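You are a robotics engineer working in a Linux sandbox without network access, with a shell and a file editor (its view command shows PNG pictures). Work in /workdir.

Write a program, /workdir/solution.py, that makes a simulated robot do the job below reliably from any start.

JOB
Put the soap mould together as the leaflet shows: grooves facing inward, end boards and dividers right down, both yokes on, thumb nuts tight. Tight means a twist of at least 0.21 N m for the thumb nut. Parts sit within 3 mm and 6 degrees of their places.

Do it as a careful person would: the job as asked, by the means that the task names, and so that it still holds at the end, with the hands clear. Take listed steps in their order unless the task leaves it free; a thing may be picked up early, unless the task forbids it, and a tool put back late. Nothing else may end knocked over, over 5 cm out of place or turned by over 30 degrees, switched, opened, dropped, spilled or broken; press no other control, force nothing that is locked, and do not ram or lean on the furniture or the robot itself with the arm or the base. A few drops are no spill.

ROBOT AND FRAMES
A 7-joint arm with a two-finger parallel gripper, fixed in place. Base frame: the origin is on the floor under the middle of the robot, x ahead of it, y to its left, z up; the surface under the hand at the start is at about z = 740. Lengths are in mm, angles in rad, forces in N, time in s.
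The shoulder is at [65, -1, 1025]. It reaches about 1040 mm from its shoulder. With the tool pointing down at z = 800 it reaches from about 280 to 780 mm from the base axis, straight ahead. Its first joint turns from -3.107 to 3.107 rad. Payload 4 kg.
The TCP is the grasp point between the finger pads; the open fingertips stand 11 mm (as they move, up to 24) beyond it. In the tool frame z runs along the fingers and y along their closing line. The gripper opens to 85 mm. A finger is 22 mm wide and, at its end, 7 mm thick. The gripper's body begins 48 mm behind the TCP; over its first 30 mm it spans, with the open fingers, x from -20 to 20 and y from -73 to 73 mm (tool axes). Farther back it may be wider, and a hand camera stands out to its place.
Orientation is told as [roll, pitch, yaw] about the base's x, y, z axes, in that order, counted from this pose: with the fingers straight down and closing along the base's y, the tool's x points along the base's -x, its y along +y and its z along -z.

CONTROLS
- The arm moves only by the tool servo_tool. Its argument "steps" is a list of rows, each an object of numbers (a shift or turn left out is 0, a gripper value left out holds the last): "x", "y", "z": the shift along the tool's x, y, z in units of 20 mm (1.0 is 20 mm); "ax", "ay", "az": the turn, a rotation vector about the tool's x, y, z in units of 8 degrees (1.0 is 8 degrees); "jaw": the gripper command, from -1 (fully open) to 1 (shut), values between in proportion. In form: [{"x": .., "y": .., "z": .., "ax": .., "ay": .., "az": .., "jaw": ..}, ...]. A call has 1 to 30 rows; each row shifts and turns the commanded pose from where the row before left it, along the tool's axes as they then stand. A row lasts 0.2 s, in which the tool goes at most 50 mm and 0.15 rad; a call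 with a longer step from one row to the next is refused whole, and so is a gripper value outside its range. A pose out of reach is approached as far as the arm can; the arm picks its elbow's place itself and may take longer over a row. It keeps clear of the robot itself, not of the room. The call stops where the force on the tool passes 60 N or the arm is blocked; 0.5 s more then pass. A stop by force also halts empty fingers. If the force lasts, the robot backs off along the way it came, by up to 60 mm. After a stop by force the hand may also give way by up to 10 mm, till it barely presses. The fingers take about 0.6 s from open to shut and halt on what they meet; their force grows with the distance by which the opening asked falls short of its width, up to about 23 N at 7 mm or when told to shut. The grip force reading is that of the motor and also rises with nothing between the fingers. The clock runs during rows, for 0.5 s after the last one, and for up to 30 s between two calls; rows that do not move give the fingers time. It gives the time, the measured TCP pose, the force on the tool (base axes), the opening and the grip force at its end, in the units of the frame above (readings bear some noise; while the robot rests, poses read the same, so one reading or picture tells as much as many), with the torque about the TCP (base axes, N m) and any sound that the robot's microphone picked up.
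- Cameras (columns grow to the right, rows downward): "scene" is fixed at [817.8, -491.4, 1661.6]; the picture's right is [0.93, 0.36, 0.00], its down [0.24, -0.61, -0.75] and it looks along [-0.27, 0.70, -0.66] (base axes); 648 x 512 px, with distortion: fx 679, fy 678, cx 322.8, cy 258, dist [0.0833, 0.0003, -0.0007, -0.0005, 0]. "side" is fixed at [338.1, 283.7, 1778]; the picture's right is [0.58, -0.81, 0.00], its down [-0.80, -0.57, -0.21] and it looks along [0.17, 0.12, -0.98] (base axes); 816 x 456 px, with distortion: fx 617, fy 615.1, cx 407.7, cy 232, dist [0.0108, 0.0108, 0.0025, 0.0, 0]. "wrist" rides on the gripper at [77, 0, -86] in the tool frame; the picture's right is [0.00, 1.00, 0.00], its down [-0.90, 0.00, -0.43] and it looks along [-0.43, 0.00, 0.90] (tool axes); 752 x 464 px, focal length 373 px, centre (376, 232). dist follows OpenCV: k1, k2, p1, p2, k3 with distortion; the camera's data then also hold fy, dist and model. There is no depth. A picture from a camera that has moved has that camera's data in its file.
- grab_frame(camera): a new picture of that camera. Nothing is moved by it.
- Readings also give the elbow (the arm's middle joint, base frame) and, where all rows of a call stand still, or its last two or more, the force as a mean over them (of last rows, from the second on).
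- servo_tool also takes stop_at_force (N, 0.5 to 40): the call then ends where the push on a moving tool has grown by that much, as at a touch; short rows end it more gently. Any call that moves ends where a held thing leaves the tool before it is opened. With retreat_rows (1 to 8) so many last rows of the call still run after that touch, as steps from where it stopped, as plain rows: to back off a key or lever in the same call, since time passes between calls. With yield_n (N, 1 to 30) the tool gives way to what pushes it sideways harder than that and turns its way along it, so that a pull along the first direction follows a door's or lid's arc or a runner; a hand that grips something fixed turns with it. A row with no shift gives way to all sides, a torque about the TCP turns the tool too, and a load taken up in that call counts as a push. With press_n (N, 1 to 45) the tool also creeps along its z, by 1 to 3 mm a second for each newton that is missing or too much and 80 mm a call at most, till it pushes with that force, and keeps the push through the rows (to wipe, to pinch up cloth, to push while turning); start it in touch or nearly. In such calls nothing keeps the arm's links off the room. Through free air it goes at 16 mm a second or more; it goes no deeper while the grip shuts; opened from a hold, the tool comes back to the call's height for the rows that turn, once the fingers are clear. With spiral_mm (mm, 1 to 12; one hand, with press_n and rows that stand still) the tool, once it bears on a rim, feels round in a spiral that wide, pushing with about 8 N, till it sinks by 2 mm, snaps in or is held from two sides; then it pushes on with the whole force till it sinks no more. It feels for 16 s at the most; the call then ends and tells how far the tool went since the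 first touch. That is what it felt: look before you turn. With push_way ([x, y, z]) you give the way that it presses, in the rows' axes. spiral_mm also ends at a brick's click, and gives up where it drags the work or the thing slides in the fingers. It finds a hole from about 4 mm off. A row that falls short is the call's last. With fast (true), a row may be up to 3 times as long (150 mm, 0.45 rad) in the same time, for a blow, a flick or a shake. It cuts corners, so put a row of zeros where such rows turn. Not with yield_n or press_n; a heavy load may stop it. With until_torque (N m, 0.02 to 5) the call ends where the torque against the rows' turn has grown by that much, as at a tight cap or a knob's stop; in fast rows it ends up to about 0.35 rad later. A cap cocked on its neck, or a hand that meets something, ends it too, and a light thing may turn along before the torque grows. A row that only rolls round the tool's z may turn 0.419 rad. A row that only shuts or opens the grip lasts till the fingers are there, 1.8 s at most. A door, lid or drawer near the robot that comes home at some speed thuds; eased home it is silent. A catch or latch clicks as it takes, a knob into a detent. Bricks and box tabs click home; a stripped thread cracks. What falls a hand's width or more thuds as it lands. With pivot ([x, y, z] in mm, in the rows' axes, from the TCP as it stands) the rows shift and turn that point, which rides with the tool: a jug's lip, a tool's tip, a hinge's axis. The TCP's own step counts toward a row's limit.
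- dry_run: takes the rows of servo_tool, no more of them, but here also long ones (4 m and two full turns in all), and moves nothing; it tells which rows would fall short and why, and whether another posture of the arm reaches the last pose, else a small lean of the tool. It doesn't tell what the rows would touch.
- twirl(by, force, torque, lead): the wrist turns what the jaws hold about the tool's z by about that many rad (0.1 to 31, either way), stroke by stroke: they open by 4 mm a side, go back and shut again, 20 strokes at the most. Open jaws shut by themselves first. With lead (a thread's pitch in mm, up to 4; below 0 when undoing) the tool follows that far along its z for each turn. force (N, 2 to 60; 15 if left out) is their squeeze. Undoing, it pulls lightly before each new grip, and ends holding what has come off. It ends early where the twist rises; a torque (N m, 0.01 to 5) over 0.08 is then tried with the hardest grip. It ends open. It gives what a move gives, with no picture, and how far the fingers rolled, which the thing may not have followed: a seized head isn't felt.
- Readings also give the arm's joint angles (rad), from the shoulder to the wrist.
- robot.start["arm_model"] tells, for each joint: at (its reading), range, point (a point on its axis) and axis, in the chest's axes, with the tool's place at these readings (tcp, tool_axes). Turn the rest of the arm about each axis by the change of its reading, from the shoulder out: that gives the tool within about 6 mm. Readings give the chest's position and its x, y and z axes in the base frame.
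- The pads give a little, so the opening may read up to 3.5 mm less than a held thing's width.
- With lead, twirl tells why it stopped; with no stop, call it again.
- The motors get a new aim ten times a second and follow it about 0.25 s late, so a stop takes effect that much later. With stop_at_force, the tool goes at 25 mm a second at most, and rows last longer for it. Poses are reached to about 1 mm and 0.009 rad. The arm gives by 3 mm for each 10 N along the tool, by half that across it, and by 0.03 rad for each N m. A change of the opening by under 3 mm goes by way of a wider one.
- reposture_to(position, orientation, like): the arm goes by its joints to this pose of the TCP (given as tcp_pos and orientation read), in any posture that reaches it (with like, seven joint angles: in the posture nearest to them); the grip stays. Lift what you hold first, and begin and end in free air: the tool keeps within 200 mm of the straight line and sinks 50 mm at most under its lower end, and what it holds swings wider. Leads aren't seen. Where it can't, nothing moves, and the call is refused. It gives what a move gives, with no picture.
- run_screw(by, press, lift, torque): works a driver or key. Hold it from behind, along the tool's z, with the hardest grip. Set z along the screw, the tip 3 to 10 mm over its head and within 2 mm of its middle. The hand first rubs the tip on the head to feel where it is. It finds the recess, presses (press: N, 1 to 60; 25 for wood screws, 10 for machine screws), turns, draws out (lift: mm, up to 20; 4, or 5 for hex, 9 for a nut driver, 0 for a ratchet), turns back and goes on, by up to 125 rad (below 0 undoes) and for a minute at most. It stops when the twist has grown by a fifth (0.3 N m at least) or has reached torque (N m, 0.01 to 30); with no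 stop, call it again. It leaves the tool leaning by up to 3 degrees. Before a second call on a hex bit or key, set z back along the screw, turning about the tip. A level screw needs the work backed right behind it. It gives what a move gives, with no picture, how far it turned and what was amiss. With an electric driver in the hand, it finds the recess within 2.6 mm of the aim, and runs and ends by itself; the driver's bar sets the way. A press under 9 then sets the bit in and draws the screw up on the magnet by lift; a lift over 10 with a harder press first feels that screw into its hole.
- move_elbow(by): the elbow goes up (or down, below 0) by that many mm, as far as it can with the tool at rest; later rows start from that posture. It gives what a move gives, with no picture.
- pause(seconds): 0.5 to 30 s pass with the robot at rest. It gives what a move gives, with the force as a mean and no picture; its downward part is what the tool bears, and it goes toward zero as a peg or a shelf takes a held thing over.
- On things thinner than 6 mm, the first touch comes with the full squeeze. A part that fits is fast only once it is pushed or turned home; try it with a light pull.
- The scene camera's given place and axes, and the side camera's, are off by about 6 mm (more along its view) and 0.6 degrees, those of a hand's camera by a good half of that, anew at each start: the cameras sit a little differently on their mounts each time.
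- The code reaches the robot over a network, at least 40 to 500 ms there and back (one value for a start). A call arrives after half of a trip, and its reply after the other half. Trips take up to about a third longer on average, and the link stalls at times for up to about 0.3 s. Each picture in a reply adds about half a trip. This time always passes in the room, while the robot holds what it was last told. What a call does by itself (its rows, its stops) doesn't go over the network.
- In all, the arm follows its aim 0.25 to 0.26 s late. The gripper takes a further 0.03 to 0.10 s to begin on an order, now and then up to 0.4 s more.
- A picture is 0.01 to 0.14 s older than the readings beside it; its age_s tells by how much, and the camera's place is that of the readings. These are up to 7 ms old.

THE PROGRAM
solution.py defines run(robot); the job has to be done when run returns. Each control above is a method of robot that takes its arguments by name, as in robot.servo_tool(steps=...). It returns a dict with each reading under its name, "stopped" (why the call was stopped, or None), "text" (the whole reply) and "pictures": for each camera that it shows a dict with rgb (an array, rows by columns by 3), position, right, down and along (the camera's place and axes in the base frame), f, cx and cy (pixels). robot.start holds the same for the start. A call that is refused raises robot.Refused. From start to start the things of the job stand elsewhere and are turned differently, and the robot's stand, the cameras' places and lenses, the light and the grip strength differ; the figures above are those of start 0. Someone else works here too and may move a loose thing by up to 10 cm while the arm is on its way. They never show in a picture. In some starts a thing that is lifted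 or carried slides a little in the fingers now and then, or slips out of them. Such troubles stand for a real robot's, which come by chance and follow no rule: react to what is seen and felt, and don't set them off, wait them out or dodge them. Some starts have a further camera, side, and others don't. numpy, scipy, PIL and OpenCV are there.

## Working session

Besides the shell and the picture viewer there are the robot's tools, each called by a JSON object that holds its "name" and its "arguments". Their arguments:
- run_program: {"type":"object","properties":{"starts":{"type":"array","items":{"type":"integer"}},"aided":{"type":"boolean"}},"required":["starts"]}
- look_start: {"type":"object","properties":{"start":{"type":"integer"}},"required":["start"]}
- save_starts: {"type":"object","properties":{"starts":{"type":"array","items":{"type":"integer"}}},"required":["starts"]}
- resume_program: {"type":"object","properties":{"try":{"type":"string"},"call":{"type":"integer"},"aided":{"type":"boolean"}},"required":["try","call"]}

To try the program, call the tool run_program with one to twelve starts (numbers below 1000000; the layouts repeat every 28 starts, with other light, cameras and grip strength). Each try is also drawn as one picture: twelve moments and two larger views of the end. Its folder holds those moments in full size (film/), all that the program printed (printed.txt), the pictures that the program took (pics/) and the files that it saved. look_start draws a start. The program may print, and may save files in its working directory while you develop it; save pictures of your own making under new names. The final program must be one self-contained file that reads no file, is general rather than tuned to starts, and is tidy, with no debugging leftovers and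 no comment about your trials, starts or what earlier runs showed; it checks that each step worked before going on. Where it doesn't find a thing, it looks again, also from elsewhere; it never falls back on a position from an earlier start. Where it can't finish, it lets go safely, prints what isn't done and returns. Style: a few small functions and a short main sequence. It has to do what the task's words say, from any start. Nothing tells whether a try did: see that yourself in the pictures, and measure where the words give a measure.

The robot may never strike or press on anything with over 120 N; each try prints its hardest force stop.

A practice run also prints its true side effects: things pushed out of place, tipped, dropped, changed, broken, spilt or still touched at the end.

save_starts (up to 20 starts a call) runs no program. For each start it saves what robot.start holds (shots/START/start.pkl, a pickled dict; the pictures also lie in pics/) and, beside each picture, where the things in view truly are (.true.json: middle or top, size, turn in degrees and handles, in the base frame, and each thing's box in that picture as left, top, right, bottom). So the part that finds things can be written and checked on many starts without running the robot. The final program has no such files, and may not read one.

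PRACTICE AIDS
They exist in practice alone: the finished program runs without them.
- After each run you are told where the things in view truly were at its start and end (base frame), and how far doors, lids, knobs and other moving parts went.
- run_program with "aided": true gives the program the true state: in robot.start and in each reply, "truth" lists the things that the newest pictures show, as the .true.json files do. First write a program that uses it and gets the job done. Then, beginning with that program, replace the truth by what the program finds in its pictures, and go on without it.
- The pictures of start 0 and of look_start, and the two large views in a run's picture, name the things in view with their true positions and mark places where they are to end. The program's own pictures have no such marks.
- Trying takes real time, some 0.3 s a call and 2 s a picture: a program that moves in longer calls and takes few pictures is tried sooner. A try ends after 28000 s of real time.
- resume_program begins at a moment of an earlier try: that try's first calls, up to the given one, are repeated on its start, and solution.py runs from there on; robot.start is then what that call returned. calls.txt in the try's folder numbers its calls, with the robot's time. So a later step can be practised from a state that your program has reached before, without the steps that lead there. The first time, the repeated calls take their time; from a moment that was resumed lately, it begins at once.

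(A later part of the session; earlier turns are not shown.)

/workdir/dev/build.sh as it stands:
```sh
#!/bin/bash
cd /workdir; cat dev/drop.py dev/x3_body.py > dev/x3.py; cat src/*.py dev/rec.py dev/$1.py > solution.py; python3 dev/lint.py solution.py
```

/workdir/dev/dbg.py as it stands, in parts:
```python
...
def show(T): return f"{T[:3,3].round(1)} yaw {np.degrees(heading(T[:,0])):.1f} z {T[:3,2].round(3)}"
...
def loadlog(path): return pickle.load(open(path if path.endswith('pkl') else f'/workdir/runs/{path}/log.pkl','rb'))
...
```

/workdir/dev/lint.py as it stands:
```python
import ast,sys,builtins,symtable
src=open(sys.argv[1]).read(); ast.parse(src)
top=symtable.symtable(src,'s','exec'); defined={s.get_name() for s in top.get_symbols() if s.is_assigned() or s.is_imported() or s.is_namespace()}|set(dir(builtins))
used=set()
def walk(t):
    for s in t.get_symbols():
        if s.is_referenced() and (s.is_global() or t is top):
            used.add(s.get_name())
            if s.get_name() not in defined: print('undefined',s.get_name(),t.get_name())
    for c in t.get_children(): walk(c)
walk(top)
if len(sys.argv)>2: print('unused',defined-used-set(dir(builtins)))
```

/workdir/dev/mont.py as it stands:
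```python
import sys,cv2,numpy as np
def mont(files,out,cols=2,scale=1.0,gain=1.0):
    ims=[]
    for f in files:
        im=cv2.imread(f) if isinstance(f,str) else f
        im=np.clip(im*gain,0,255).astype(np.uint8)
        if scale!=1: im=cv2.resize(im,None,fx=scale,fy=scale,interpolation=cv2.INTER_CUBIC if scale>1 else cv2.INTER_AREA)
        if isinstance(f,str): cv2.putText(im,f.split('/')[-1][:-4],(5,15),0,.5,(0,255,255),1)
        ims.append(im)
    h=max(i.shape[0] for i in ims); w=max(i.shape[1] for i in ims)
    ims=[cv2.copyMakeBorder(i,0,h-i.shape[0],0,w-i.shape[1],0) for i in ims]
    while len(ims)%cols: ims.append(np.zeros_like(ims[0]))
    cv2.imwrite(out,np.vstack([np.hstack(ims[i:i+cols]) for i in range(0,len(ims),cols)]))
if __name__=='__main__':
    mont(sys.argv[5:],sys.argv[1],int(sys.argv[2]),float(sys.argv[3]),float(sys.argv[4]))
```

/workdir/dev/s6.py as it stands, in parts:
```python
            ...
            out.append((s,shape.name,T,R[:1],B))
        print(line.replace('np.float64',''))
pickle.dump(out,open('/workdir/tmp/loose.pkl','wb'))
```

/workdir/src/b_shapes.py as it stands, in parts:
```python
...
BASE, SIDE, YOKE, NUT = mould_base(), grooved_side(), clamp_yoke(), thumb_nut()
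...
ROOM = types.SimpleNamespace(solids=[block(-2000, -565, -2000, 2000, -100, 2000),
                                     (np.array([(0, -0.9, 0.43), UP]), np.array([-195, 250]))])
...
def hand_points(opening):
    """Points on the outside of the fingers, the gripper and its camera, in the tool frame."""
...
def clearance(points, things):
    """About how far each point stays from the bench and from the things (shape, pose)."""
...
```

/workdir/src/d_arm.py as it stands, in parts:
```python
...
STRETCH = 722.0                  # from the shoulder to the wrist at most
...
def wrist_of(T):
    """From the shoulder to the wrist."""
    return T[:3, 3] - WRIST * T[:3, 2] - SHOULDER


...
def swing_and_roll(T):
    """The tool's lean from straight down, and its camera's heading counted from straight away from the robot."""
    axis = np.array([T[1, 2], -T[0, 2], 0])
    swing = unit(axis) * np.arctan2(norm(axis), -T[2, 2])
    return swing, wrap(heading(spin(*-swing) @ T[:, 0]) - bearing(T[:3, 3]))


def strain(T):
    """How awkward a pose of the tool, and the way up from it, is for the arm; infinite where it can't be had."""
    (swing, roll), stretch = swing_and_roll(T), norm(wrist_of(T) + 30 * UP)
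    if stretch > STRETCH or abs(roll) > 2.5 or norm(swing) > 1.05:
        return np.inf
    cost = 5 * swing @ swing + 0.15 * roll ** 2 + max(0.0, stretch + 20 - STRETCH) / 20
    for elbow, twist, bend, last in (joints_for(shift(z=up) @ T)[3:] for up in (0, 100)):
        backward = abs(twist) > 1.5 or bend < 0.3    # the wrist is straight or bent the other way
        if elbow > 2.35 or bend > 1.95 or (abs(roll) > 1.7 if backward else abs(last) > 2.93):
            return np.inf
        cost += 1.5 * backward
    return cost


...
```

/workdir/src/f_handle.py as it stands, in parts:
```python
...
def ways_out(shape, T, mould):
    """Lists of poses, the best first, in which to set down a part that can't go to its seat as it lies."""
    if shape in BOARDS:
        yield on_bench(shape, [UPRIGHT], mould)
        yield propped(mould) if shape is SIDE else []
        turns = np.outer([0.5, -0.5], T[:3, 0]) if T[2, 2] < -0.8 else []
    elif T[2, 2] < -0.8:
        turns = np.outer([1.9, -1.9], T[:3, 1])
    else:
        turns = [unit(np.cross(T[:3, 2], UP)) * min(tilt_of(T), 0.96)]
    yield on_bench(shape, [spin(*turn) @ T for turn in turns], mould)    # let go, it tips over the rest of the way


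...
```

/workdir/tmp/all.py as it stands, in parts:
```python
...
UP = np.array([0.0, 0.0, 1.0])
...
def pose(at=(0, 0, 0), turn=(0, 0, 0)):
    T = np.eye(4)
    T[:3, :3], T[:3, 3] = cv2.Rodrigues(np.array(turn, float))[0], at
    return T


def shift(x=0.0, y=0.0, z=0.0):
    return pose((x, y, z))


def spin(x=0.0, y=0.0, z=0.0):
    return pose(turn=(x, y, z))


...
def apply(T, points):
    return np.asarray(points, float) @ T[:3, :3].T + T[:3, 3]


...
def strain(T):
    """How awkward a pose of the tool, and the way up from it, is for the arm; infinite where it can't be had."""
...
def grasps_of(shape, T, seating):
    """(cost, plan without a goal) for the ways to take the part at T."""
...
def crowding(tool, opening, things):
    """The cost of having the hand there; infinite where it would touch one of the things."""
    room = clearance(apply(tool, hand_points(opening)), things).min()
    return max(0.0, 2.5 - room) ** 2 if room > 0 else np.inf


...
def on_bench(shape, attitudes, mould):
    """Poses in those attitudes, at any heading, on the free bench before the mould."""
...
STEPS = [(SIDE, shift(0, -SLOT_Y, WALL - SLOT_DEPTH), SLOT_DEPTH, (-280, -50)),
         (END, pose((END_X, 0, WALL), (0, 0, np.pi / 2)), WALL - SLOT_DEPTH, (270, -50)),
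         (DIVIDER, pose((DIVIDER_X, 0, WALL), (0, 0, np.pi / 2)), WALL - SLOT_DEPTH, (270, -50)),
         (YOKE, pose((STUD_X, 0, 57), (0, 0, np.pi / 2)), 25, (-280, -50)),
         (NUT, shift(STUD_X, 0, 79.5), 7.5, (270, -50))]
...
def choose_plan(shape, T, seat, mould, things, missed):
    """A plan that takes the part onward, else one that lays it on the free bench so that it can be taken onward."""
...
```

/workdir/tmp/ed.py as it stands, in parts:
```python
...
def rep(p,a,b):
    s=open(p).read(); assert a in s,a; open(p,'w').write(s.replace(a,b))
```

```bash
cd /workdir; cat src/c_vision.py; cat dev/drop.py dev/x3_body.py dev/rec.py dev/full.py
```

```text
# ---------------------------------------------------------------- pictures

EYE = shift(76.8, 0, -86.7) @ spin(y=-0.4445) @ spin(z=np.pi / 2)    # the hand camera in the tool frame


class View:
    """A picture with its camera. `mount` corrects the camera's given pose."""

    def __init__(self, picture, mount=np.eye(4), opening=None):
        axes = np.array([picture["right"], picture["down"], picture["along"]]).T
        self.given = pose(picture["position"], Rotation.from_matrix(axes).as_rotvec())
        self.camera, self.tool = self.given @ mount, self.given @ inv(EYE)
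        self.focus = np.array([picture["f"], picture.get("fy", picture["f"])])
        self.centre = np.array([picture["cx"], picture["cy"]])
        self.bulge = picture.get("dist", [0.0])[0]
        self.fingers = [] if opening is None else finger_solids(opening)
        self.rgb = cv2.GaussianBlur(np.float32(picture["rgb"]), (0, 0), 0.7)
        self.slopes = slopes_of(self.rgb)

    def pixels(self, points):
        q = apply(inv(self.camera), points)
        xy = q[..., :2] / np.maximum(q[..., 2:], 1.0)
        return xy * (1 + self.bulge * (xy ** 2).sum(-1, keepdims=True)) * self.focus + self.centre

    def shows(self, points, things=(), margin=4):
        """Which points lie in the picture, clear of the fingers and of the things (shape, pose)."""
        uv = self.pixels(points)
        free = ((uv > margin) & (uv < np.array(self.rgb.shape[1::-1]) - margin)).all(1)
        for solids, T in [(self.fingers, self.tool)] + [(s.solids, T) for s, T in things]:
            free &= ~hidden(apply(inv(T), points), apply(inv(T), self.camera[:3, 3]), solids)
        return free

    def from_above(self, centre, radius, step, others=()):
        """The picture laid on the level plane through centre (columns: x, rows: y), and where it is valid."""
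        ticks = np.arange(-radius, radius, step)
        grid = centre + np.stack([*np.meshgrid(ticks, ticks), np.zeros((len(ticks),) * 2)], -1)
        coarse = grid[::4, ::4]
        valid = np.float32(self.shows(coarse.reshape(-1, 3), others)).reshape(coarse.shape[:2])
        valid = cv2.erode(cv2.resize(valid, grid.shape[:2]), np.ones((5, 5)))
        return sample(self.rgb, self.pixels(grid)), valid, grid


def sample(image, uv):
    return cv2.remap(image, np.float32(uv), None, cv2.INTER_LINEAR, borderMode=cv2.BORDER_REPLICATE)


def slopes_of(image, blur=0.0):
    image = cv2.GaussianBlur(image, (0, 0), blur) if blur else image
    return [cv2.Sobel(image, cv2.CV_32F, *d, scale=1 / 8) for d in ((1, 0), (0, 1))]


def clearness(contrast, half):
    """From 0 to 1, with 0.5 at the contrast `half`."""
    square = np.maximum(contrast, 0) ** 2
    return square / (square + half ** 2)


def match_edges(view, points, ways, reach):
    """For each model point: the edge's normal in the picture, the px to the likeliest edge, its clearness."""
    uv = view.pixels(points)
    along = unit(view.pixels(points + 0.1 * ways) - uv)[:, None]
    normal = along[..., ::-1] * [-1, 1]
    offsets = np.arange(-2 * reach - 3.5, 2 * reach + 3.6, 0.5)
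    spots = uv[:, None] + offsets[:, None] * normal
    gx, gy = (sum(sample(g, spots + k * along) for k in (-1, 1)) / 2 for g in view.slopes)
    slope, askew = (norm(gx * n[..., :1] + gy * n[..., 1:], axis=-1) for n in (normal, along))
    a, b, c = slope[:, 5:-7], slope[:, 6:-6], slope[:, 7:-5]
    where = offsets[6:-6] + 0.25 * np.clip((a - c) / np.minimum(a - 2 * b + c, -1e-6), -1, 1)
    rise = b - np.maximum(np.minimum(slope[:, :-12], slope[:, 12:]), askew[:, 6:-6])    # shadows are soft
    strength = clearness(rise / (sample(view.rgb, spots[:, 6:-6]).mean(-1) + 25), 0.025) * (b >= a) * (b > c)
    best = np.arange(len(uv)), np.argmax(strength * b ** 0.3 * np.exp(-0.5 * (where / reach) ** 2), 1)
    return normal[:, 0], where[best], strength[best]


def visible_edges(shape, T, view, others, floor):
    points = apply(T, shape.points)
    keep = view.shows(points, [(shape, T), *others]) & (points[:, 2] > floor)
    keep &= norm(np.cross(shape.ways @ T[:3, :3].T, unit(points - view.camera[:3, 3])), axis=1) > 0.2
    return shape.points[keep], shape.ways[keep]


def fit(shape, T, views, slack, reaches=(4, 2.5, 1.5, 1), others=(), floor=0.0, calibrate=False):
    """Refine the pose T until the shape's edges lie on those in the views.

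    slack is how far (3 shifts, 3 turns, in the part's frame) the truth may lie from T. With calibrate the
    camera's mount is refined too. Gives the pose and the share of the visible edges that were found."""
    prior = np.diag(1 / np.r_[slack, [4, 4, 4, 0.01, 0.01, 0.01] if calibrate else [1e-6] * 6] ** 2)
    total = np.zeros(12)
    for reach in np.repeat(reaches, 2):
        lhs, rhs, found, across = prior.copy(), -prior @ total, [], []
        for view in views:
            points, ways = visible_edges(shape, T, view, others, floor)
            if len(points) < 5:
                continue
            normal, gap, strength = match_edges(view, apply(T, points), ways @ T[:3, :3].T, reach)
            to_camera = inv(view.camera) @ T
            q = apply(to_camera, points)
            g = np.c_[normal, -(normal * q[:, :2]).sum(1) / q[:, 2]] * view.focus[0] / q[:, 2:]
            h = g @ to_camera[:3, :3]
            rows = np.c_[h, np.cross(points, h), -g, -np.cross(q, g)]
            weight = strength / (1 + (1.5 * gap / reach) ** 2) ** 2 / reach ** 2
            lhs, rhs = lhs + rows.T * weight @ rows, rhs + rows.T @ (weight * gap)
            found.append(strength * np.exp(-0.5 * (gap / max(1.0, 0.6 * reach)) ** 2))
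            across.append(np.abs(ways[:, 0]) < 0.9)
        if not found:
            return T, 0.0
        step = np.linalg.solve(lhs, rhs)
        total, T = total + step, T @ pose(step[:3], step[3:6])
        for view in views if calibrate else ():
            view.camera = view.camera @ pose(step[6:9], step[9:])
    found, across = np.concatenate(found), np.concatenate(across)
    return T, np.sqrt(found.sum() / (len(found) + 15) * found[across].sum() / (across.sum() + 4))


def edge_maps(image):
    """For each of 16 directions, how clearly an edge runs that way through the image's points."""
    (gx, gy), soft = slopes_of(np.log(image + 12)), slopes_of(np.log(image + 12), 3)
    steep = np.sqrt((gx * gx + gy * gy).sum(-1)) + 1e-6
    sharp = clearness(steep - 1.3 * np.sqrt(np.square(soft).sum((0, -1))), 0.035)
    angles = np.float32(np.arange(16) * np.pi / 16)
    return [sharp * (norm(gy * np.cos(a) - gx * np.sin(a), axis=-1) / steep) ** 12 for a in angles]


def outline_search(view, centre, lines, count, step=1.0, others=(), yaws=(0, np.pi)):
    """The likeliest level poses of a flat outline round about the centre and at its height."""
    image, valid, grid = view.from_above(centre, 220, step, others)
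    points, ways = dots(lines, 4 * step, least=7)
    pad, size = int(norm(points, axis=1).max() / step) + 2, len(grid)
    maps = [np.pad(cv2.GaussianBlur(strength, (0, 0), 0.7) * valid + 0.2 * (1 - valid), pad, constant_values=0.2)
            for strength in edge_maps(image)]
    hits = []
    for yaw in np.arange(*yaws, 1.6 / pad):
        cells = np.round(apply(spin(z=yaw), points)[:, :2] / step).astype(int) + pad
        kinds = np.round((heading(ways.T) + yaw) * 16 / np.pi).astype(int) % 16
        votes = np.zeros((size, size), np.float32)
        for (x, y), kind in zip(cells, kinds):
            votes += maps[kind][y:y + size, x:x + size]
        peaks = np.argwhere(votes >= np.maximum(cv2.dilate(votes, np.ones((7, 7))), 0.3 * len(points)))
        peaks = peaks[np.argsort(-votes[tuple(peaks.T)])[:count]]
        hits += [(votes[i, j], grid[i, j], yaw) for i, j in peaks]
    poses = []
    for _, at, yaw in sorted(hits, key=lambda hit: -hit[0]):
        if all(norm(at - T[:3, 3]) > 6 * step or abs(np.sin(yaw - heading(T[:, 0]))) > 0.2 for T in poses):
            poses.append(pose(at, (0, 0, yaw)))
            if len(poses) == count:
                break
    return poses


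def straight_edges(view):
    """The straight edges in the picture, each as the two rays to its ends."""
    ends = cv2.createLineSegmentDetector().detect(np.uint8(np.sqrt(view.rgb[..., 0] * 255)))[0].reshape(-1, 2, 2)
    ends = ends[norm(ends[:, 0] - ends[:, 1], axis=1) > 25]
    return np.dstack([(ends - view.centre) / view.focus, np.ones((len(ends), 2))]) @ view.camera[:3, :3].T


def lines_in_space(views):
    """The lines that arise where each edge in one view is taken for each edge in another."""
    lines = []
    for (a, rays), (b, others) in itertools.permutations([(view, straight_edges(view)) for view in views], 2):
        normals = np.cross(others[:, 0], others[:, 1])
        depths = normals @ (b.camera - a.camera)[:3, 3] / (rays @ normals.T + 1e-9)
        lines += [(a.camera[:3, 3] + rays[:, :, None] * depths[..., None]).swapaxes(1, 2).reshape(-1, 2, 3)]
    return np.vstack(lines)


def support(view, maps, lines):
    """How well each of the lines lies on edges in the view."""
    a, b = np.moveaxis(view.pixels(lines), -2, 0)
    kinds = np.round(np.arctan2((b - a)[..., 1], (b - a)[..., 0]) * 16 / np.pi).astype(int) % 16
    spots = [np.clip(np.round(a + s * (b - a)), 0, np.array(maps.shape[:0:-1]) - 1).astype(int)
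             for s in np.linspace(0.07, 0.93, 7)]
    return np.mean([maps[kinds, uv[..., 1], uv[..., 0]] for uv in spots], 0)


def boxes_on(line, size):
    """Poses of a box, framed in its middle, with one of its long or upright edges on the line."""
    way = line[1] - line[0]
    along = spin(z=heading(way)) @ spin(y=-np.arcsin(unit(way)[2]))
    rolls = np.array([along @ spin(x=roll) for roll in np.arange(72) * np.pi / 36])
    anchors = [(end, turn @ shift(*size / 2 * corner)) for end, sign in enumerate((1, -1)) for y in (-1, 1)
               for turn, corner in ((np.eye(4), (sign, y, 1)), (spin(y=np.pi / 2), (1, y, sign)))]
    return np.vstack([shift(*line[end]) @ rolls @ anchor for end, anchor in anchors])


def new_edges(view, things):
    """The view's edge maps, blurred and without the edges of the things that are known."""
    maps = edge_maps(view.rgb)
    for shape, T in things:
        points, ways = visible_edges(shape, T, view, things, 0.0)
        for a, b in zip(*(view.pixels(apply(T, points + end * ways)) for end in (-1.5, 1.5))):
            for kind in round(heading(b - a) * 16 / np.pi) + np.arange(-1, 2):
                cv2.line(maps[kind % 16], np.int32(a.round()), np.int32(b.round()), 0.2, 4)
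    return np.array([cv2.GaussianBlur(cv2.dilate(m, np.ones((3, 3))), (0, 0), 1.5) for m in maps])


def box_search(views, size, things, centre, radius, count):
    """The likeliest poses of a box that lies anyhow among the things, round about the centre."""
    maps, lines = [new_edges(view, things) for view in views], lines_in_space(views)
    lengths = norm(lines[:, 0] - lines[:, 1], axis=1)
    near = (norm((lines - centre)[..., :2], axis=-1) < radius) & (lines[..., 2] < BENCH + 140)
    lines = lines[(lengths > 22) & (lengths < size[0] + 8) & near.all(1)]
    lines = lines[np.minimum(clearance(lines[:, 0], things), clearance(lines[:, 1], things)) > 1.5]
    votes = np.prod([0.1 + support(view, m, lines) for view, m in zip(views, maps)], 0)
    x, y, z = size / 2
    edges = np.array([edge for edge in cage(oblong(-x, x, -y, y, -z), oblong(-x, x, -y, y, z))
                      if norm(np.subtract(*edge)) > 15])
    hits, points = [], dots(edges, 8)[0]
    for line in lines[np.argsort(-votes)[:150]]:
        poses = boxes_on(line, size)
        there = np.einsum("pij,enj->peni", poses[:, :3, :3], edges) + poses[:, None, None, :3, 3]
        votes = np.prod([support(view, m, there).mean(1) for view, m in zip(views, maps)], 0)
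        votes *= there[..., 2].min((1, 2)) > BENCH - 6
        free = (i for i in np.argsort(-votes)[:8] if clearance(apply(poses[i], points), things).min() > -5)
        hits += [(votes[i], poses[i]) for i in itertools.islice(free, 1)]
    poses = []
    for _, T in sorted(hits, key=lambda hit: -hit[0]):
        if all(norm((T - other)[:3, 3]) > 3 for other in poses):
            poses.append(T)
    return poses[:count]


def forced_drop(arm, goal, rng):
    """open the fingers somewhere on the way to the goal"""
    up, over = [arm.drawn_in(arm.lifted(T)) for T in (arm.aim, goal)]
    if rng.random() < 0.4:
        way = path_to(arm.aim, up, 25, arm.reading["joint angles"][6])
    else:
        arm.move(up)
        way = path_to(arm.aim, over, 45, arm.reading["joint angles"][6])[:26]
    k = rng.integers(0, len(way))
    way = way[:k + 2]
    rows = [row_of(inv(a) @ b) for a, b in zip([arm.aim] + way, way)]
    rows[max(0, len(rows) - 3)]["jaw"] = 1 - (arm.opening + 12) / 42.5
    arm.call("servo_tool", way[-1], steps=rows)
    was = arm.load.name; arm.load = None
    return was
_lower_into = lower_into
PLAN = {}
def lower_into(arm, seat, depth, nudge=1.3, on_stud=False):
    name = arm.load.name
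    if nudge < 10 and PLAN.get(name):
        if PLAN[name].pop(0):
            forced_drop(arm, shift(z=depth + 15) @ seat @ inv(arm.held), PLAN["rng"])
            note("FORCED DROP", name, show(arm.tool))
            raise Trouble("the %s was dropped for practice" % name)
    return _lower_into(arm, seat, depth, nudge, on_stud)
_run = run
def main(robot):
    rng = np.random.default_rng(int(abs(robot.start["force"][0]) * 1000 + robot.start["pictures"]["scene"]["position"][0] * 10) % 99991)
    PLAN["rng"] = rng
    for s in (SIDE, END, DIVIDER, YOKE, NUT):
        PLAN[s.name] = [bool(rng.random() < 0.6), False] if rng.random() < 0.5 else [False, bool(rng.random() < 0.6)]
    note("PLAN", PLAN)
    _run(robot)
run = wrapped(main)


# ================= development only
import pickle, traceback
np.set_printoptions(suppress=True, linewidth=170, precision=2)
class Rec:
    def __init__(s, robot): s._r=robot; s.start=robot.start; s.Refused=robot.Refused; s.log=[('start',{},robot.start)]
    def __getattr__(s, name):
        def call(*a, **k):
            r=getattr(s._r,name)(*a,**k); s.log.append((name,k,r)); return r
        return call
    def save(s): pickle.dump(s.log,open('log.pkl','wb'))
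def truth(r,name): return [t for t in r.get('truth',[]) if t['name']==name]
def show(T): return f"{T[:3,3].round(1)} yaw {np.degrees(heading(T[:,0])):.1f} z {T[:3,2].round(3)}"
def brief(r): return ' '.join(f"{k[:5]}={r.get(k)}" for k in ('time','tcp_pos','force','wrist_torque','gripper_width','grip_force','stopped'))
def wrapped(body):
    def run(robot):
        rec=Rec(robot)
        try: body(rec)
        except Exception: traceback.print_exc(file=__import__('sys').stdout)
        finally: rec.save()
    return run
LOG=open('notes.txt','w')
def note(*a): print(*a,file=LOG,flush=True)
run=wrapped(run)
```

```bash
cd /workdir; cat dev/dbg.py | head -30; cat > tmp/p3.py <<'E'
import sys; sys.path.insert(0,'dev')
from dbg import *
B=pose((446,-463,770),(0,0,np.radians(-135))); things=[(BASE,B),(ROOM,B)]
T=B@shift(0,-160,-30)@spin(x=np.pi)
for k,turn in enumerate(NUT.alike[:5]):
  Tk=T@turn
  O=sorted(grasps_of(NUT,Tk,False),key=lambda o:o[0])
  for c,p in O:
    tool=p.start@p.grasp
    if p.play==12 and tool[2,2]>-0.75:
        cr=crowding(tool,p.width+p.play,things)
        if cr<np.inf:
            out=[]
            for a in (1.6,1.75,1.9):
                goals=on_bench(NUT,[spin(*t)@Tk for t in np.outer([a,-a],Tk[:3,1])],B)
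                r=[(round(strain(g@p.grasp),1),round(clearance(apply(g@p.grasp,hand_points(p.width+3)),things).min(),1),round(float(np.arccos(-(g@p.grasp)[2,2])),2)) for g in goals if strain(g@p.grasp)<np.inf]
                out.append(max(r,key=lambda x:x[1]) if r else None)
            print(k,round(c,1),p.grasp[:3,3],round(float(np.arccos(-tool[2,2])),2),round(cr,1),out)
E
timeout 500 python3 tmp/p3.py | sed 's/np.float64//g' | head -40
```

```text
import sys, pickle, glob, time, os
import numpy as np, cv2
np.set_printoptions(suppress=True, linewidth=170, precision=2)
def load(upto='z'):
    src=''.join(open(f).read() for f in sorted(glob.glob('/workdir/src/*.py')) if os.path.basename(f)[0]<=upto)
    g={'note':lambda *a:None,'show':lambda T:'','brief':lambda r:''}; exec(compile(src,'all.py','exec'),g); open('/workdir/tmp/all.py','w').write(src); return g
globals().update({k:v for k,v in load().items() if not k.startswith('__')})
def draw(view, things, scale=2, others=(), floor=0., crop=None, gain=1.3):
    im=np.clip(view.rgb[...,::-1]*gain,0,255).astype(np.uint8)
    im=cv2.resize(im,None,fx=scale,fy=scale,interpolation=cv2.INTER_CUBIC)
    alluv=[]
    for s,T in things:
        P,_=visible_edges(s,T,view,others,floor)
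        if not len(P): continue
        uv=(view.pixels(apply(T,P))+.5)*scale-.5; alluv.append(uv)
        for u in uv: cv2.circle(im,(int(round(u[0]*8)),int(round(u[1]*8))),8,(255,255,0),-1,cv2.LINE_AA,3)
    if crop and alluv:
        c=np.vstack(alluv); c=(c.min(0)+c.max(0))/2
        im=cv2.getRectSubPix(im,crop,(float(round(c[0])),float(round(c[1]))))
    return im
def show(T): return f"{T[:3,3].round(1)} yaw {np.degrees(heading(T[:,0])):.1f} z {T[:3,2].round(3)}"
from mont import mont
def loadlog(path): return pickle.load(open(path if path.endswith('pkl') else f'/workdir/runs/{path}/log.pkl','rb'))
def views_of(log,mount=np.eye(4)):
    out=[]; op=85
    for name,k,r in log:
        op=r.get('gripper_width',op)
        if name=='grab_frame' and k['camera']=='wrist': out.append(View(r['pictures']['wrist'],mount,op))
    return out
def truths(log):
0 3.5 [ 11.69  -0.   -26.08] 0.8 2.5 [((4.0), (8.4), 0.8), ((5.3), (7.2), 0.95), None]
0 3.5 [-11.69  -0.   -26.08] 0.8 0.0 [((3.6), (7.6), 0.8), ((4.9), (-13.6), 0.95), None]
0 3.6 [-11.69  -0.   -26.08] 0.8 2.5 [((4.8), (8.4), 0.8), ((6.1), (7.2), 0.95), None]
0 3.6 [ 11.69  -0.   -26.08] 0.8 0.0 [((3.5), (7.6), 0.8), ((4.6), (-13.6), 0.95), None]
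0 4.4 [-13.41  -0.   -25.01] 0.9 0.0 [((2.9), (9.3), 0.7), ((4.0), (0.4), 0.85), ((5.4), (-20.9), 1.0)]
0 4.5 [ 13.41   0.   -25.01] 0.9 0.0 [((2.7), (9.3), 0.7), ((3.9), (0.4), 0.85), ((5.1), (-20.9), 1.0)]
1 3.4 [ 11.69  -0.   -26.08] 0.8 0.0 [((3.4), (7.6), 0.8), ((4.7), (-13.6), 0.95), None]
1 3.8 [ 11.69  -0.   -26.08] 0.8 2.5 [((3.7), (8.4), 0.8), ((5.1), (7.2), 0.95), None]
1 3.9 [-11.69  -0.   -26.08] 0.8 0.0 [((3.7), (7.6), 0.8), ((5.0), (-13.6), 0.95), None]
1 4.7 [-13.41  -0.   -25.01] 0.9 0.0 [((2.9), (9.3), 0.7), ((4.1), (0.4), 0.85), ((5.5), (-20.9), 1.0)]
4 4.0 [-11.69  -0.   -26.08] 0.8 0.0 [((3.5), (7.6), 0.8), ((4.7), (-13.6), 0.95), None]
4 4.8 [ 11.69  -0.   -26.08] 0.8 0.0 [((3.9), (7.6), 0.8), ((5.2), (-13.6), 0.95), None]
4 4.9 [-13.41  -0.   -25.01] 0.9 0.0 [((2.8), (9.3), 0.7), ((3.9), (0.4), 0.85), ((5.1), (-20.9), 1.0)]
4 7.2 [ 13.41   0.   -25.01] 0.9 0.0 [((3.1), (9.3), 0.7), ((4.3), (0.4), 0.85), ((5.7), (-20.9), 1.0)]
```

```bash
cd /workdir; cp -r src tmp/src_v5; cat tmp/ed.py; python3 - <<'E'
import sys; sys.path.insert(0,'tmp')
from ed import *
rep('src/f_handle.py',"        turns = np.outer([1.9, -1.9], T[:3, 1])\n","        turns = [(T @ turn)[:3, 1] * (1.7 if shape is NUT else 1.9) for turn in shape.alike]\n")
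rep('src/d_arm.py','''    (swing, roll), stretch = swing_and_roll(T), norm(wrist_of(T) + 30 * UP)
    if stretch > STRETCH or abs(roll) > 2.5 or norm(swing) > 1.05:
        return np.inf
''','''    if -T[2, 2] < np.cos(1.05):
        return np.inf
    (swing, roll), stretch = swing_and_roll(T), norm(wrist_of(T) + 30 * UP)
    if stretch > STRETCH or abs(roll) > 2.5:
        return np.inf
''')
E
cat > tmp/p1.py <<'E'
import sys; sys.path.insert(0,'dev')
from dbg import *
B=pose((446,-463,770),(0,0,np.radians(-135))); things=[(BASE,B),(ROOM,B)]
for sh,T in ((NUT,B@shift(0,-160,-30)@spin(x=np.pi)),(NUT,B@shift(0,-160,-16)@spin(x=np.pi/2)),(NUT,B@shift(0,-160,-16)@spin(x=-np.pi/2)),(NUT,B@shift(0,-160,-16)@spin(y=np.pi/2)@spin(z=0.314)),(NUT,B@shift(250,-130,-30)@spin(x=np.pi)),(NUT,B@shift(0,120,-30)@spin(x=np.pi)),(NUT,B@shift(0,-85,-30)@spin(x=np.pi)),(YOKE,B@shift(0,-160,-30)@spin(x=np.pi)),(YOKE,B@shift(-400,-100,-30)@spin(x=np.pi)),(YOKE,B@shift(0,-160,-30)@spin(z=1.57)@spin(x=np.pi))):
    t0=time.time(); p=choose_plan(sh,T,B@STEPS[4 if sh is NUT else 3][1],B,things,[]); print('P',sh.name,show(inv(B)@T),'|',p.grasp[:3,3],(p.start@p.grasp)[:3,2],(p.goal@p.grasp)[:3,2],show(inv(B)@p.goal),round(time.time()-t0,1),flush=True)
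E
timeout 550 python3 tmp/p1.py
```

```text
def sub(p,a,b,new):
    s=open(p).read(); i=s.index(a); j=s.index(b,i) if b else len(s)
    open(p,'w').write(s[:i]+new+s[j:])
def rep(p,a,b):
    s=open(p).read(); assert a in s,a; open(p,'w').write(s.replace(a,b))
P thumb nut [  -0. -160.  -30.] yaw -0.0 z [ 0. -0. -1.] | [-13.41  -0.   -25.01] [-0.55 -0.55 -0.62] [ 0.36  0.62 -0.7 ] [  -7.2 -161.9   -7.3] yaw -165.0 z [-0.96 -0.26  0.13] 5.1
P thumb nut [  -0. -160.  -16.] yaw -0.0 z [ 0. -1.  0.] | [19.32 -0.    7.41] [ 0.57 -0.2  -0.8 ] [-0.6  -0.6  -0.54] [90.   0.  79.5] yaw 180.0 z [-0.  0.  1.] 0.5
P thumb nut [  -0. -160.  -16.] yaw -0.0 z [-0.  1.  0.] | [-20.66   0.    -1.44] [-0.34 -0.1  -0.94] [-0.3  -0.67 -0.68] [   3.  -157.    -6.2] yaw 23.4 z [0.41 0.41 0.82] 1.1
P thumb nut [  -0. -160.  -16.] yaw 90.0 z [ 1. -0.  0.] | [-19.32   0.     7.41] [ 0.57  0.2  -0.8 ] [ 0.83  0.13 -0.54] [90.   0.  79.5] yaw 144.0 z [-0. -0.  1.] 0.6
P thumb nut [ 250. -130.  -30.] yaw -0.0 z [ 0. -0. -1.] | [-13.41  -0.   -25.01] [-0.55 -0.55 -0.62] [ 0.36  0.62 -0.7 ] [  -7.2 -161.9   -7.3] yaw -165.0 z [-0.96 -0.26  0.13] 5.2
P thumb nut [ -0. 120. -30.] yaw -0.0 z [ 0. -0. -1.] | [  1.3   -0.   -26.44] [ 0.05 -0.09 -1.  ] [ 0.07 -0.07 -1.  ] [  -0. -160.  -23.] yaw -93.0 z [ 0. -0. -1.] 69.3
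P thumb nut [  0. -85. -30.] yaw -0.0 z [ 0. -0. -1.] | [ 13.41   0.   -25.01] [ 0.7  -0.36 -0.62] [ 0.48  0.53 -0.7 ] [  -7.4 -160.4   -7.3] yaw 3.0 z [-0.99 -0.05  0.13] 1.7
P clamp yoke [  -0. -160.  -30.] yaw -0.0 z [ 0. -0. -1.] | [-44.66   0.   -24.4 ] [-0.57 -0.57 -0.59] [ 0.41  0.71 -0.57] [  -7.8 -162.1   24.7] yaw -165.0 z [-0.91 -0.24  0.32] 0.8
P clamp yoke [-400. -100.  -30.] yaw -0.0 z [ 0. -0. -1.] | [ 44.66  -0.   -24.4 ] [ 0.57  0.57 -0.59] [ 0.41  0.71 -0.57] [  -7.8 -162.1   24.7] yaw 15.0 z [-0.91 -0.24  0.32] 0.5
P clamp yoke [  -0. -160.  -30.] yaw 90.0 z [ 0. -0. -1.] | [ 29.68  -0.   -29.36] [-0.03  0.03 -1.  ] [-0.04  0.   -1.  ] [  -0. -160.  -30.] yaw 135.0 z [ 0.  0. -1.] 5.7
```

```bash
cd /workdir; bash dev/build.sh x3; cat tmp/n.sh
```

```text
undefined self top
undefined T top
undefined axis top
undefined heights top
#!/bin/bash
# n.sh RUN FROM TO : brief notes
grep -v -e '^spot' -e '^rack' -e hover -e '  hold' -e lowered -e gripped -e wiggled -e twirl runs/$1/notes.txt | sed -e "s/), ('.*//" -e 's/  */ /g' -e 's/time=.*stopp/stopp/' | cut -c1-150 | sed -n "$2,$3p"
```

{"name": "run_program", "arguments": {"starts": [10,14,15,18], "aided": true}}

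```text
start 10: the program ran to its end; ended at 668 s after 277 calls; force stops 0; side effects: none; picture: runs/025_start10/film.png
truly, at the start (base frame, mm): grooved side middle [662.0, -269.0, 771.0], turned -135.0 degrees; end board middle [305.0, -626.0, 771.0], turned -135.0 degrees; divider middle [234.0, -697.0, 771.0], turned -135.0 degrees; clamp yoke middle [639.0, -211.0, 760.0], turned 36.0 degrees; grooved side middle [701.0, -308.0, 771.0], turned 45.0 degrees; end board middle [344.0, -665.0, 771.0], turned -135.0 degrees; divider middle [273.0, -735.0, 771.0], turned -135.0 degrees; clamp yoke middle [507.0, -200.0, 748.0], turned 101.0 degrees; thumb nut middle [239.0, -506.0, 747.0], turned -102.0 degrees; thumb nut middle [168.0, -597.0, 747.0], turned -1.0 degrees; mould base middle [446.0, -463.0, 791.0], turned -135.0 degrees; dividers board middle [269.0, -661.0, 746.0], turned -135.0 degrees
truly, at the end (base frame, mm): grooved side middle [420.0, -438.0, 790.0], turned -135.0 degrees; end board middle [401.0, -508.0, 797.0], turned -45.0 degrees; divider middle [431.0, -479.0, 797.0], turned -45.0 degrees; clamp yoke middle [510.0, -400.0, 818.0], turned -45.0 degrees; grooved side middle [471.0, -489.0, 790.0], turned 45.0 degrees; end board middle [491.0, -418.0, 797.0], turned -45.0 degrees; divider middle [461.0, -448.0, 797.0], turned -45.0 degrees; clamp yoke middle [515.0, -197.0, 748.0], turned 95.0 degrees; thumb nut middle [239.0, -506.0, 747.0], turned -102.0 degrees; thumb nut middle [165.0, -592.0, 747.0], turned 10.0 degrees; sides board middle [662.0, -269.0, 746.0], turned -135.0 degrees; mould base middle [446.0, -463.0, 791.0], turned -135.0 degrees
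Trying again: the grooved side was dropped for practice
Trying again: the clamp yoke slipped out of the fingers
Stopped: the arm did not get where it was sent (stopped in row 1: the held thing left the tool; the commanded pose is now the measured one). Not done: set in a clamp yoke; set in a thumb nut; set in a thumb nut; tighten a thumb nut; tighten a thumb nut.

start 14: the program ran to its end; ended at 1618 s after 527 calls; force stops 0; side effects: none; picture: runs/025_start14/film.png
truly, at the start (base frame, mm): grooved side middle [697.0, -233.0, 771.0], turned -135.0 degrees; end board middle [332.0, -579.0, 771.0], turned -132.0 degrees; divider middle [265.0, -654.0, 771.0], turned -132.0 degrees; clamp yoke middle [645.0, -110.0, 755.0], turned -27.0 degrees; grooved side middle [736.0, -272.0, 771.0], turned 45.0 degrees; end board middle [373.0, -616.0, 771.0], turned -132.0 degrees; divider middle [306.0, -690.0, 771.0], turned -132.0 degrees; clamp yoke middle [508.0, -217.0, 748.0], turned 13.0 degrees; thumb nut middle [250.0, -528.0, 759.0], turned -23.0 degrees; thumb nut middle [173.0, -539.0, 747.0], turned -77.0 degrees; sides board middle [697.0, -233.0, 746.0], turned -135.0 degrees
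truly, at the end (base frame, mm): grooved side middle [456.0, -402.0, 789.0], turned -135.0 degrees; end board middle [527.0, -383.0, 797.0], turned -45.0 degrees; divider middle [467.0, -444.0, 797.0], turned -45.0 degrees; clamp yoke middle [418.0, -492.0, 818.0], turned -45.0 degrees; grooved side middle [507.0, -453.0, 789.0], turned 45.0 degrees; end board middle [436.0, -473.0, 797.0], turned 135.0 degrees; divider middle [496.0, -413.0, 797.0], turned -45.0 degrees; clamp yoke middle [545.0, -364.0, 818.0], turned -45.0 degrees; thumb nut middle [418.0, -491.0, 834.0], turned -166.0 degrees; thumb nut middle [545.0, -364.0, 834.0], turned -7.0 degrees; mould base middle [481.0, -428.0, 791.0], turned -135.0 degrees; dividers board middle [299.0, -617.0, 746.0], turned -132.0 degrees; mould leaflet middle [692.0, -658.0, 873.0], turned -139.0 degrees; sides board middle [697.0, -233.0, 746.0], turned -135.0 degrees
Trying again: the grooved side was dropped for practice
Trying again: the end board was dropped for practice
Trying again: the divider was dropped for practice
Trying again: the thumb nut was dropped for practice
The mould is together and both thumb nuts are tight.

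start 15: the program ran to its end; ended at 1636 s after 491 calls; force stops 0; side effects: none; picture: runs/025_start15/film.png
truly, at the start (base frame, mm): grooved side middle [587.0, -274.0, 771.0], turned -135.0 degrees; end board middle [216.0, -612.0, 771.0], turned -129.0 degrees; divider middle [154.0, -690.0, 771.0], turned -129.0 degrees; clamp yoke middle [622.0, -128.0, 755.0], turned -146.0 degrees; grooved side middle [627.0, -312.0, 771.0], turned 45.0 degrees; end board middle [259.0, -646.0, 771.0], turned -129.0 degrees; divider middle [197.0, -724.0, 771.0], turned -129.0 degrees; clamp yoke middle [438.0, -253.0, 755.0], turned -80.0 degrees; thumb nut middle [226.0, -470.0, 747.0], turned -18.0 degrees; thumb nut middle [118.0, -645.0, 759.0], turned 178.0 degrees; sides board middle [587.0, -274.0, 746.0], turned -135.0 degrees
truly, at the end (base frame, mm): grooved side middle [350.0, -437.0, 789.0], turned -135.0 degrees; end board middle [420.0, -417.0, 797.0], turned -45.0 degrees; divider middle [360.0, -478.0, 797.0], turned -45.0 degrees; clamp yoke middle [312.0, -526.0, 818.0], turned 134.0 degrees; grooved side middle [401.0, -488.0, 789.0], turned 45.0 degrees; end board middle [330.0, -509.0, 797.0], turned -45.0 degrees; divider middle [391.0, -448.0, 797.0], turned -45.0 degrees; clamp yoke middle [439.0, -399.0, 818.0], turned -48.0 degrees; thumb nut middle [439.0, -399.0, 834.0], turned 63.0 degrees; thumb nut middle [312.0, -526.0, 834.0], turned -173.0 degrees; mould base middle [375.0, -463.0, 791.0], turned -135.0 degrees; dividers board middle [185.0, -651.0, 746.0], turned -129.0 degrees; mould leaflet middle [598.0, -686.0, 873.0], turned -135.0 degrees; sides board middle [587.0, -274.0, 746.0], turned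 -135.0 degrees
Trying again: the grooved side was dropped for practice
Trying again: the grooved side slipped out of the fingers
Trying again: the end board was dropped for practice
Trying again: the thumb nut was dropped for practice
The mould is together and both thumb nuts are tight.

start 18: the program ran to its end; ended at 1945 s after 610 calls; force stops 0; side effects: none; picture: runs/025_start18/film.png
truly, at the start (base frame, mm): grooved side middle [623.0, -243.0, 771.0], turned -133.0 degrees; end board middle [269.0, -590.0, 771.0], turned -135.0 degrees; divider middle [199.0, -661.0, 771.0], turned -135.0 degrees; clamp yoke middle [607.0, -104.0, 755.0], turned -38.0 degrees; grooved side middle [663.0, -280.0, 771.0], turned 47.0 degrees; end board middle [308.0, -629.0, 771.0], turned -135.0 degrees; divider middle [238.0, -700.0, 771.0], turned -135.0 degrees; clamp yoke middle [445.0, -203.0, 748.0], turned -105.0 degrees; thumb nut middle [207.0, -472.0, 747.0], turned 151.0 degrees; thumb nut middle [74.0, -572.0, 747.0], turned -49.0 degrees; sides board middle [623.0, -243.0, 746.0], turned -133.0 degrees; mould base middle [411.0, -428.0, 791.0], turned -135.0 degrees
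truly, at the end (base frame, mm): grooved side middle [386.0, -401.0, 789.0], turned -135.0 degrees; end board middle [457.0, -382.0, 797.0], turned -45.0 degrees; divider middle [426.0, -412.0, 797.0], turned -45.0 degrees; clamp yoke middle [347.0, -490.0, 818.0], turned -45.0 degrees; grooved side middle [436.0, -453.0, 789.0], turned 45.0 degrees; end board middle [365.0, -472.0, 797.0], turned -45.0 degrees; divider middle [396.0, -443.0, 797.0], turned -45.0 degrees; clamp yoke middle [475.0, -364.0, 818.0], turned -46.0 degrees; thumb nut middle [347.0, -491.0, 834.0], turned 133.0 degrees; thumb nut middle [474.0, -364.0, 834.0], turned -48.0 degrees; mould base middle [410.0, -427.0, 791.0], turned -135.0 degrees; dividers board middle [234.0, -625.0, 746.0], turned -135.0 degrees; mould leaflet middle [641.0, -648.0, 873.0], turned -138.0 degrees; sides board middle [624.0, -243.0, 746.0], turned -133.0 degrees
Trying again: the grooved side was dropped for practice
Trying again: the end board was dropped for practice
Trying again: the divider was dropped for practice
Trying again: the clamp yoke was dropped for practice
The mould is together and both thumb nuts are tight.
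```

```bash
cd /workdir; tail -n 22 runs/025_start10/notes.txt | cut -c1-260; tail -n 16 runs/025_start10/calls.txt | cut -c1-250; python3 - <<'E'
import sys; sys.path.insert(0,'dev')
from dbg import *
log=loadlog('025_start10')
for i,(n,k,r) in list(enumerate(log))[-16:]:
    print(i,n,len(k.get('steps',[])),{a:b for a,b in k.items() if a!='steps'},r.get('time'),r.get('tcp_pos'),r.get('gripper_width'),r.get('grip_force'),r.get('force'),r.get('stopped'), r['text'][-120:].replace('\n',' ') if 'sound' in r['text'] else '')
E
```

```text
  hover [ 234.5 -695.8  799.2] yaw 44.9 z [ 0.03 -0.03  1.  ] 0.8359778634275179
  gripped False time=502.3 tcp_p=[236.5, -692.7, 797.4] force=[-0.1, -0.3, 0.4] wrist=[0.02, 0.0, -0.01] gripp=4.0 grip_=30.5 stopp=None
  hold [-0.12 -0.01  0.02] [ 0.03  0.05 -0.19] 0.75
  lowered (0, 0) True [ 0.59  0.18 -1.09] [0.9, 1.0, 0.4]
  seated [-0.34 -0.6  -0.34] [ 0.92 -0.07 -0.22] 0.64
spot clamp yoke [0.89, 0.82, 0.79, 0.69, 0.54]
examined clamp yoke [ 639.5 -211.1  770.4] yaw 35.1 z [-0.05  0.04  1.  ] 0.7670922224998473
rack [('[ 661.5 -268.9  752. ] yaw -135.4 z [0. 0. 1.]', np.float64(0.80433014189977))]
  plan [ 0.   -0.   11.37] [-0.  0. -1.] 22.0 [-90.  -0.  57.] yaw 90.0 z [-0.  0.  1.] 235
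  hover [ 639.1 -211.1  769.7] yaw 35.3 z [-0.04  0.05  1.  ] 0.8227287472219664
  gripped False time=578.6 tcp_p=[638.5, -211.0, 782.0] force=[0.7, 0.5, -0.2] wrist=[-0.05, -0.03, 0.01] gripp=22.4 grip_=33.6 stopp=None
  hold [ 0.3  -0.42  0.18] [ 0.11 -0.02 -0.33] 0.68
  lowered (0, 0) True [ 0.22 -0.4   9.92] [-0.8, 0.2, -0.1]
  wiggled [ 0.02 -0.14  0.52] [0.5, 2.8, 1.7]
  seated [-0.01  0.28 -0.26] [-1.04  1.23 -0.54] 0.82
spot clamp yoke [0.82, 0.78, 0.55, 0.52, 0.43]
examined clamp yoke [ 507.1 -200.   757.1] yaw 100.8 z [-0.03  0.    1.  ] 0.7847533352742879
rack [('[ 661.4 -268.6  752. ] yaw -135.3 z [0. 0. 1.]', np.float64(0.816029961891537))]
  plan [-0.    0.   11.37] [ 0. -0. -1.] 22.0 [90. -0. 57.] yaw -90.0 z [ 0. -0.  1.] 268
  hover [ 507.1 -199.7  757. ] yaw 100.7 z [-0.03 -0.    1.  ] 0.8204329358492402
  gripped False time=662.9 tcp_p=[506.5, -199.9, 768.8] force=[0.6, -0.6, 0.0] wrist=[0.0, 0.01, -0.04] gripp=21.8 grip_=33.4 stopp=None
TROUBLE the clamp yoke slipped out of the fingers 276 time=665.0 tcp_p=[507.3, -199.6, 789.0] force=[0.1, 0.6, 0.3] wrist=[0.01, 0.01, 0.01] gripp=0.0 grip_=22.4 stopp=None
262 621.2 s servo_tool
263 621.5 s grab_frame
264 630.6 s servo_tool
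265 630.8 s grab_frame
266 635.2 s servo_tool
267 635.5 s grab_frame
268 652.6 s servo_tool
269 654.5 s servo_tool
270 654.8 s grab_frame
271 656.5 s servo_tool
272 658.9 s servo_tool
273 661.7 s servo_tool
274 662.9 s servo_tool
275 665.0 s servo_tool
276 666.0 s servo_tool
277 668.2 s servo_tool
262 servo_tool 13 {} 621.2 [586.8, -206.8, 995.4] 85.3 0.0 [-0.2, -0.1, 0.1] None 
263 grab_frame 0 {'camera': 'wrist'} None None None None None None 
264 servo_tool 10 {} 630.6 [502.1, -196.0, 865.4] 85.3 0.1 [0.5, -0.3, -0.4] None 
265 grab_frame 0 {'camera': 'wrist'} None None None None None None 
266 servo_tool 17 {} 635.2 [501.0, -201.9, 865.8] 85.3 0.0 [0.0, -0.4, 0.7] None 
267 grab_frame 0 {'camera': 'wrist'} None None None None None None 
268 servo_tool 18 {} 652.6 [505.5, -199.9, 867.9] 85.3 0.0 [0.6, 0.2, -0.1] None 
269 servo_tool 6 {} 654.5 [504.6, -200.3, 822.8] 85.3 0.1 [0.4, -0.4, 0.2] None 
270 grab_frame 0 {'camera': 'wrist'} None None None None None None 
271 servo_tool 1 {} 656.5 [504.8, -200.3, 823.1] 33.5 0.0 [-0.4, -0.2, -0.2] None 
272 servo_tool 8 {} 658.9 [506.5, -199.6, 789.5] 33.5 0.0 [0.1, 1.0, -0.3] None 
273 servo_tool 10 {'stop_at_force': 4} 661.7 [506.3, -199.9, 768.6] 33.5 0.1 [-0.4, 1.3, 0.5] None 
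274 servo_tool 1 {} 662.9 [506.5, -199.9, 768.8] 21.8 33.4 [0.6, -0.6, 0.0] None 
275 servo_tool 7 {} 665.0 [507.3, -199.6, 789.0] 0.0 22.4 [0.1, 0.6, 0.3] None 
276 servo_tool 7 {} 666.0 [507.0, -199.4, 789.0] 0.0 27.0 [-0.1, -0.3, 0.1] stopped in row 1: the held thing left the tool; the commanded pose is now the measured one 
277 servo_tool 7 {} 668.2 [507.6, -199.6, 879.3] 0.0 27.3 [0.2, -0.3, -0.6] None 
```

```bash
cd /workdir; grep -h twirl runs/025_start14/notes.txt runs/025_start15/notes.txt| cut -c1-330; grep -n "thumb nut" runs/025_start14/notes.txt | cut -c1-220 | tail -n 14; ls runs/025_start14; python3 - <<'E'
import sys; sys.path.insert(0,'dev')
from dbg import *
log=loadlog('025_start15')
for n,k,r in log[::-1]:
    if n=='twirl': print(k); print(r['text']); break
E
```

```text
  twirl  fingers rolled: 14.992 strokes: 6 5.702506264355293
  twirl  fingers rolled: 13.439 strokes: 5 2.9025062643552246
  twirl  fingers rolled: 9.634 strokes: 6 stopped: the twist at the wrist rose to the torque asked for 2.5025062643552474
  twirl  fingers rolled: 0.017 strokes: 2 stopped: the twist at the wrist rose to the torque asked for 2.60250626435527
  twirl  fingers rolled: 14.992 strokes: 6 6.402506264355225
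  twirl  fingers rolled: 13.265 strokes: 5 4.702506264355293
  twirl  fingers rolled: 10.088 strokes: 6 stopped: the twist at the wrist rose to the torque asked for 2.702506264355293
  twirl  fingers rolled: 0.0 strokes: 2 stopped: the twist at the wrist rose to the torque asked for 2.802506264355202
  twirl  fingers rolled: 14.992 strokes: 6 5.783569533662785
  twirl  fingers rolled: 13.265 strokes: 5 3.8835695336628078
  twirl  fingers rolled: 9.652 strokes: 6 stopped: the twist at the wrist rose to the torque asked for 3.3835695336628078
  twirl  fingers rolled: 0.035 strokes: 2 stopped: the twist at the wrist rose to the torque asked for 3.4835695336628305
  twirl  fingers rolled: 14.992 strokes: 6 6.283569533662785
  twirl  fingers rolled: 13.439 strokes: 5 4.9835695336628305
  twirl  fingers rolled: 9.652 strokes: 6 stopped: the twist at the wrist rose to the torque asked for 3.8835695336628078
  twirl  fingers rolled: 0.017 strokes: 2 stopped: the twist at the wrist rose to the torque asked for 3.8835695336628078
1:PLAN {'rng': Generator(PCG64) at 0x7F62636AC3C0, 'grooved side': [False, True], 'end board': [False, True], 'divider': [False, True], 'clamp yoke': [False, False], 'thumb nut': [False, True]}
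117:examined thumb nut [ 173.  -538.6  756.4] yaw -165.4 z [-0.08 -0.06  0.99] 0.657950816432326
126:examined thumb nut [ 250.8 -528.6  768.5] yaw 32.1 z [-0.01  0.02  1.  ] 0.690201760758495
131:FORCED DROP thumb nut [ 384.4 -498.   883.7] yaw -65.4 z [-0.01 -0.01 -1.  ]
132:TROUBLE the thumb nut was dropped for practice 453 time=1072.9 tcp_p=[384.9, -498.3, 929.3] force=[0.0, 0.7, 0.0] wrist=[-0.02, 0.01, -0.01] gripp=85.1 grip_=0.1 stopp=None
133:strays thumb nut 459 [('[ 221.8 -494.9  754.8] yaw -0.8 z [0.01 0.02 1.  ]', 0.7)]
134:strays thumb nut 465 [('[ 223.3 -494.4  756.2] yaw 31.9 z [-0.01 -0.03  1.  ]', 0.74)]
calls.txt
film
film.png
log.pkl
notes.txt
pics
printed.txt
solution.py
{'by': 2, 'lead': 1.25, 'torque': 0.29}
time: 1625.0
tcp_pos: [311.7, -525.9, 857.0]
orientation: [-0.002, 0.007, 1.393]
force: [0.3, 0.1, 0.4]
mean force: [0.02, 0.11, 0.27]
wrist_torque: [0.04, 0.0, -0.01]
gripper_width: 43.7
grip_force: 0.1
joint angles: [-0.949, 0.82, 0.342, 1.267, -0.276, 1.093, -0.435]
elbow: [237.1, -254.5, 1311.8]
chest position: [-0.0, 0.0, 1024.8]
chest axes: [[1.0, 0.0, 0.0], [0.0, 1.0, 0.0], [0.0, 0.0, 1.0]]
fingers rolled: 0.017
strokes: 2
stopped: the twist at the wrist rose to the torque asked for
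```

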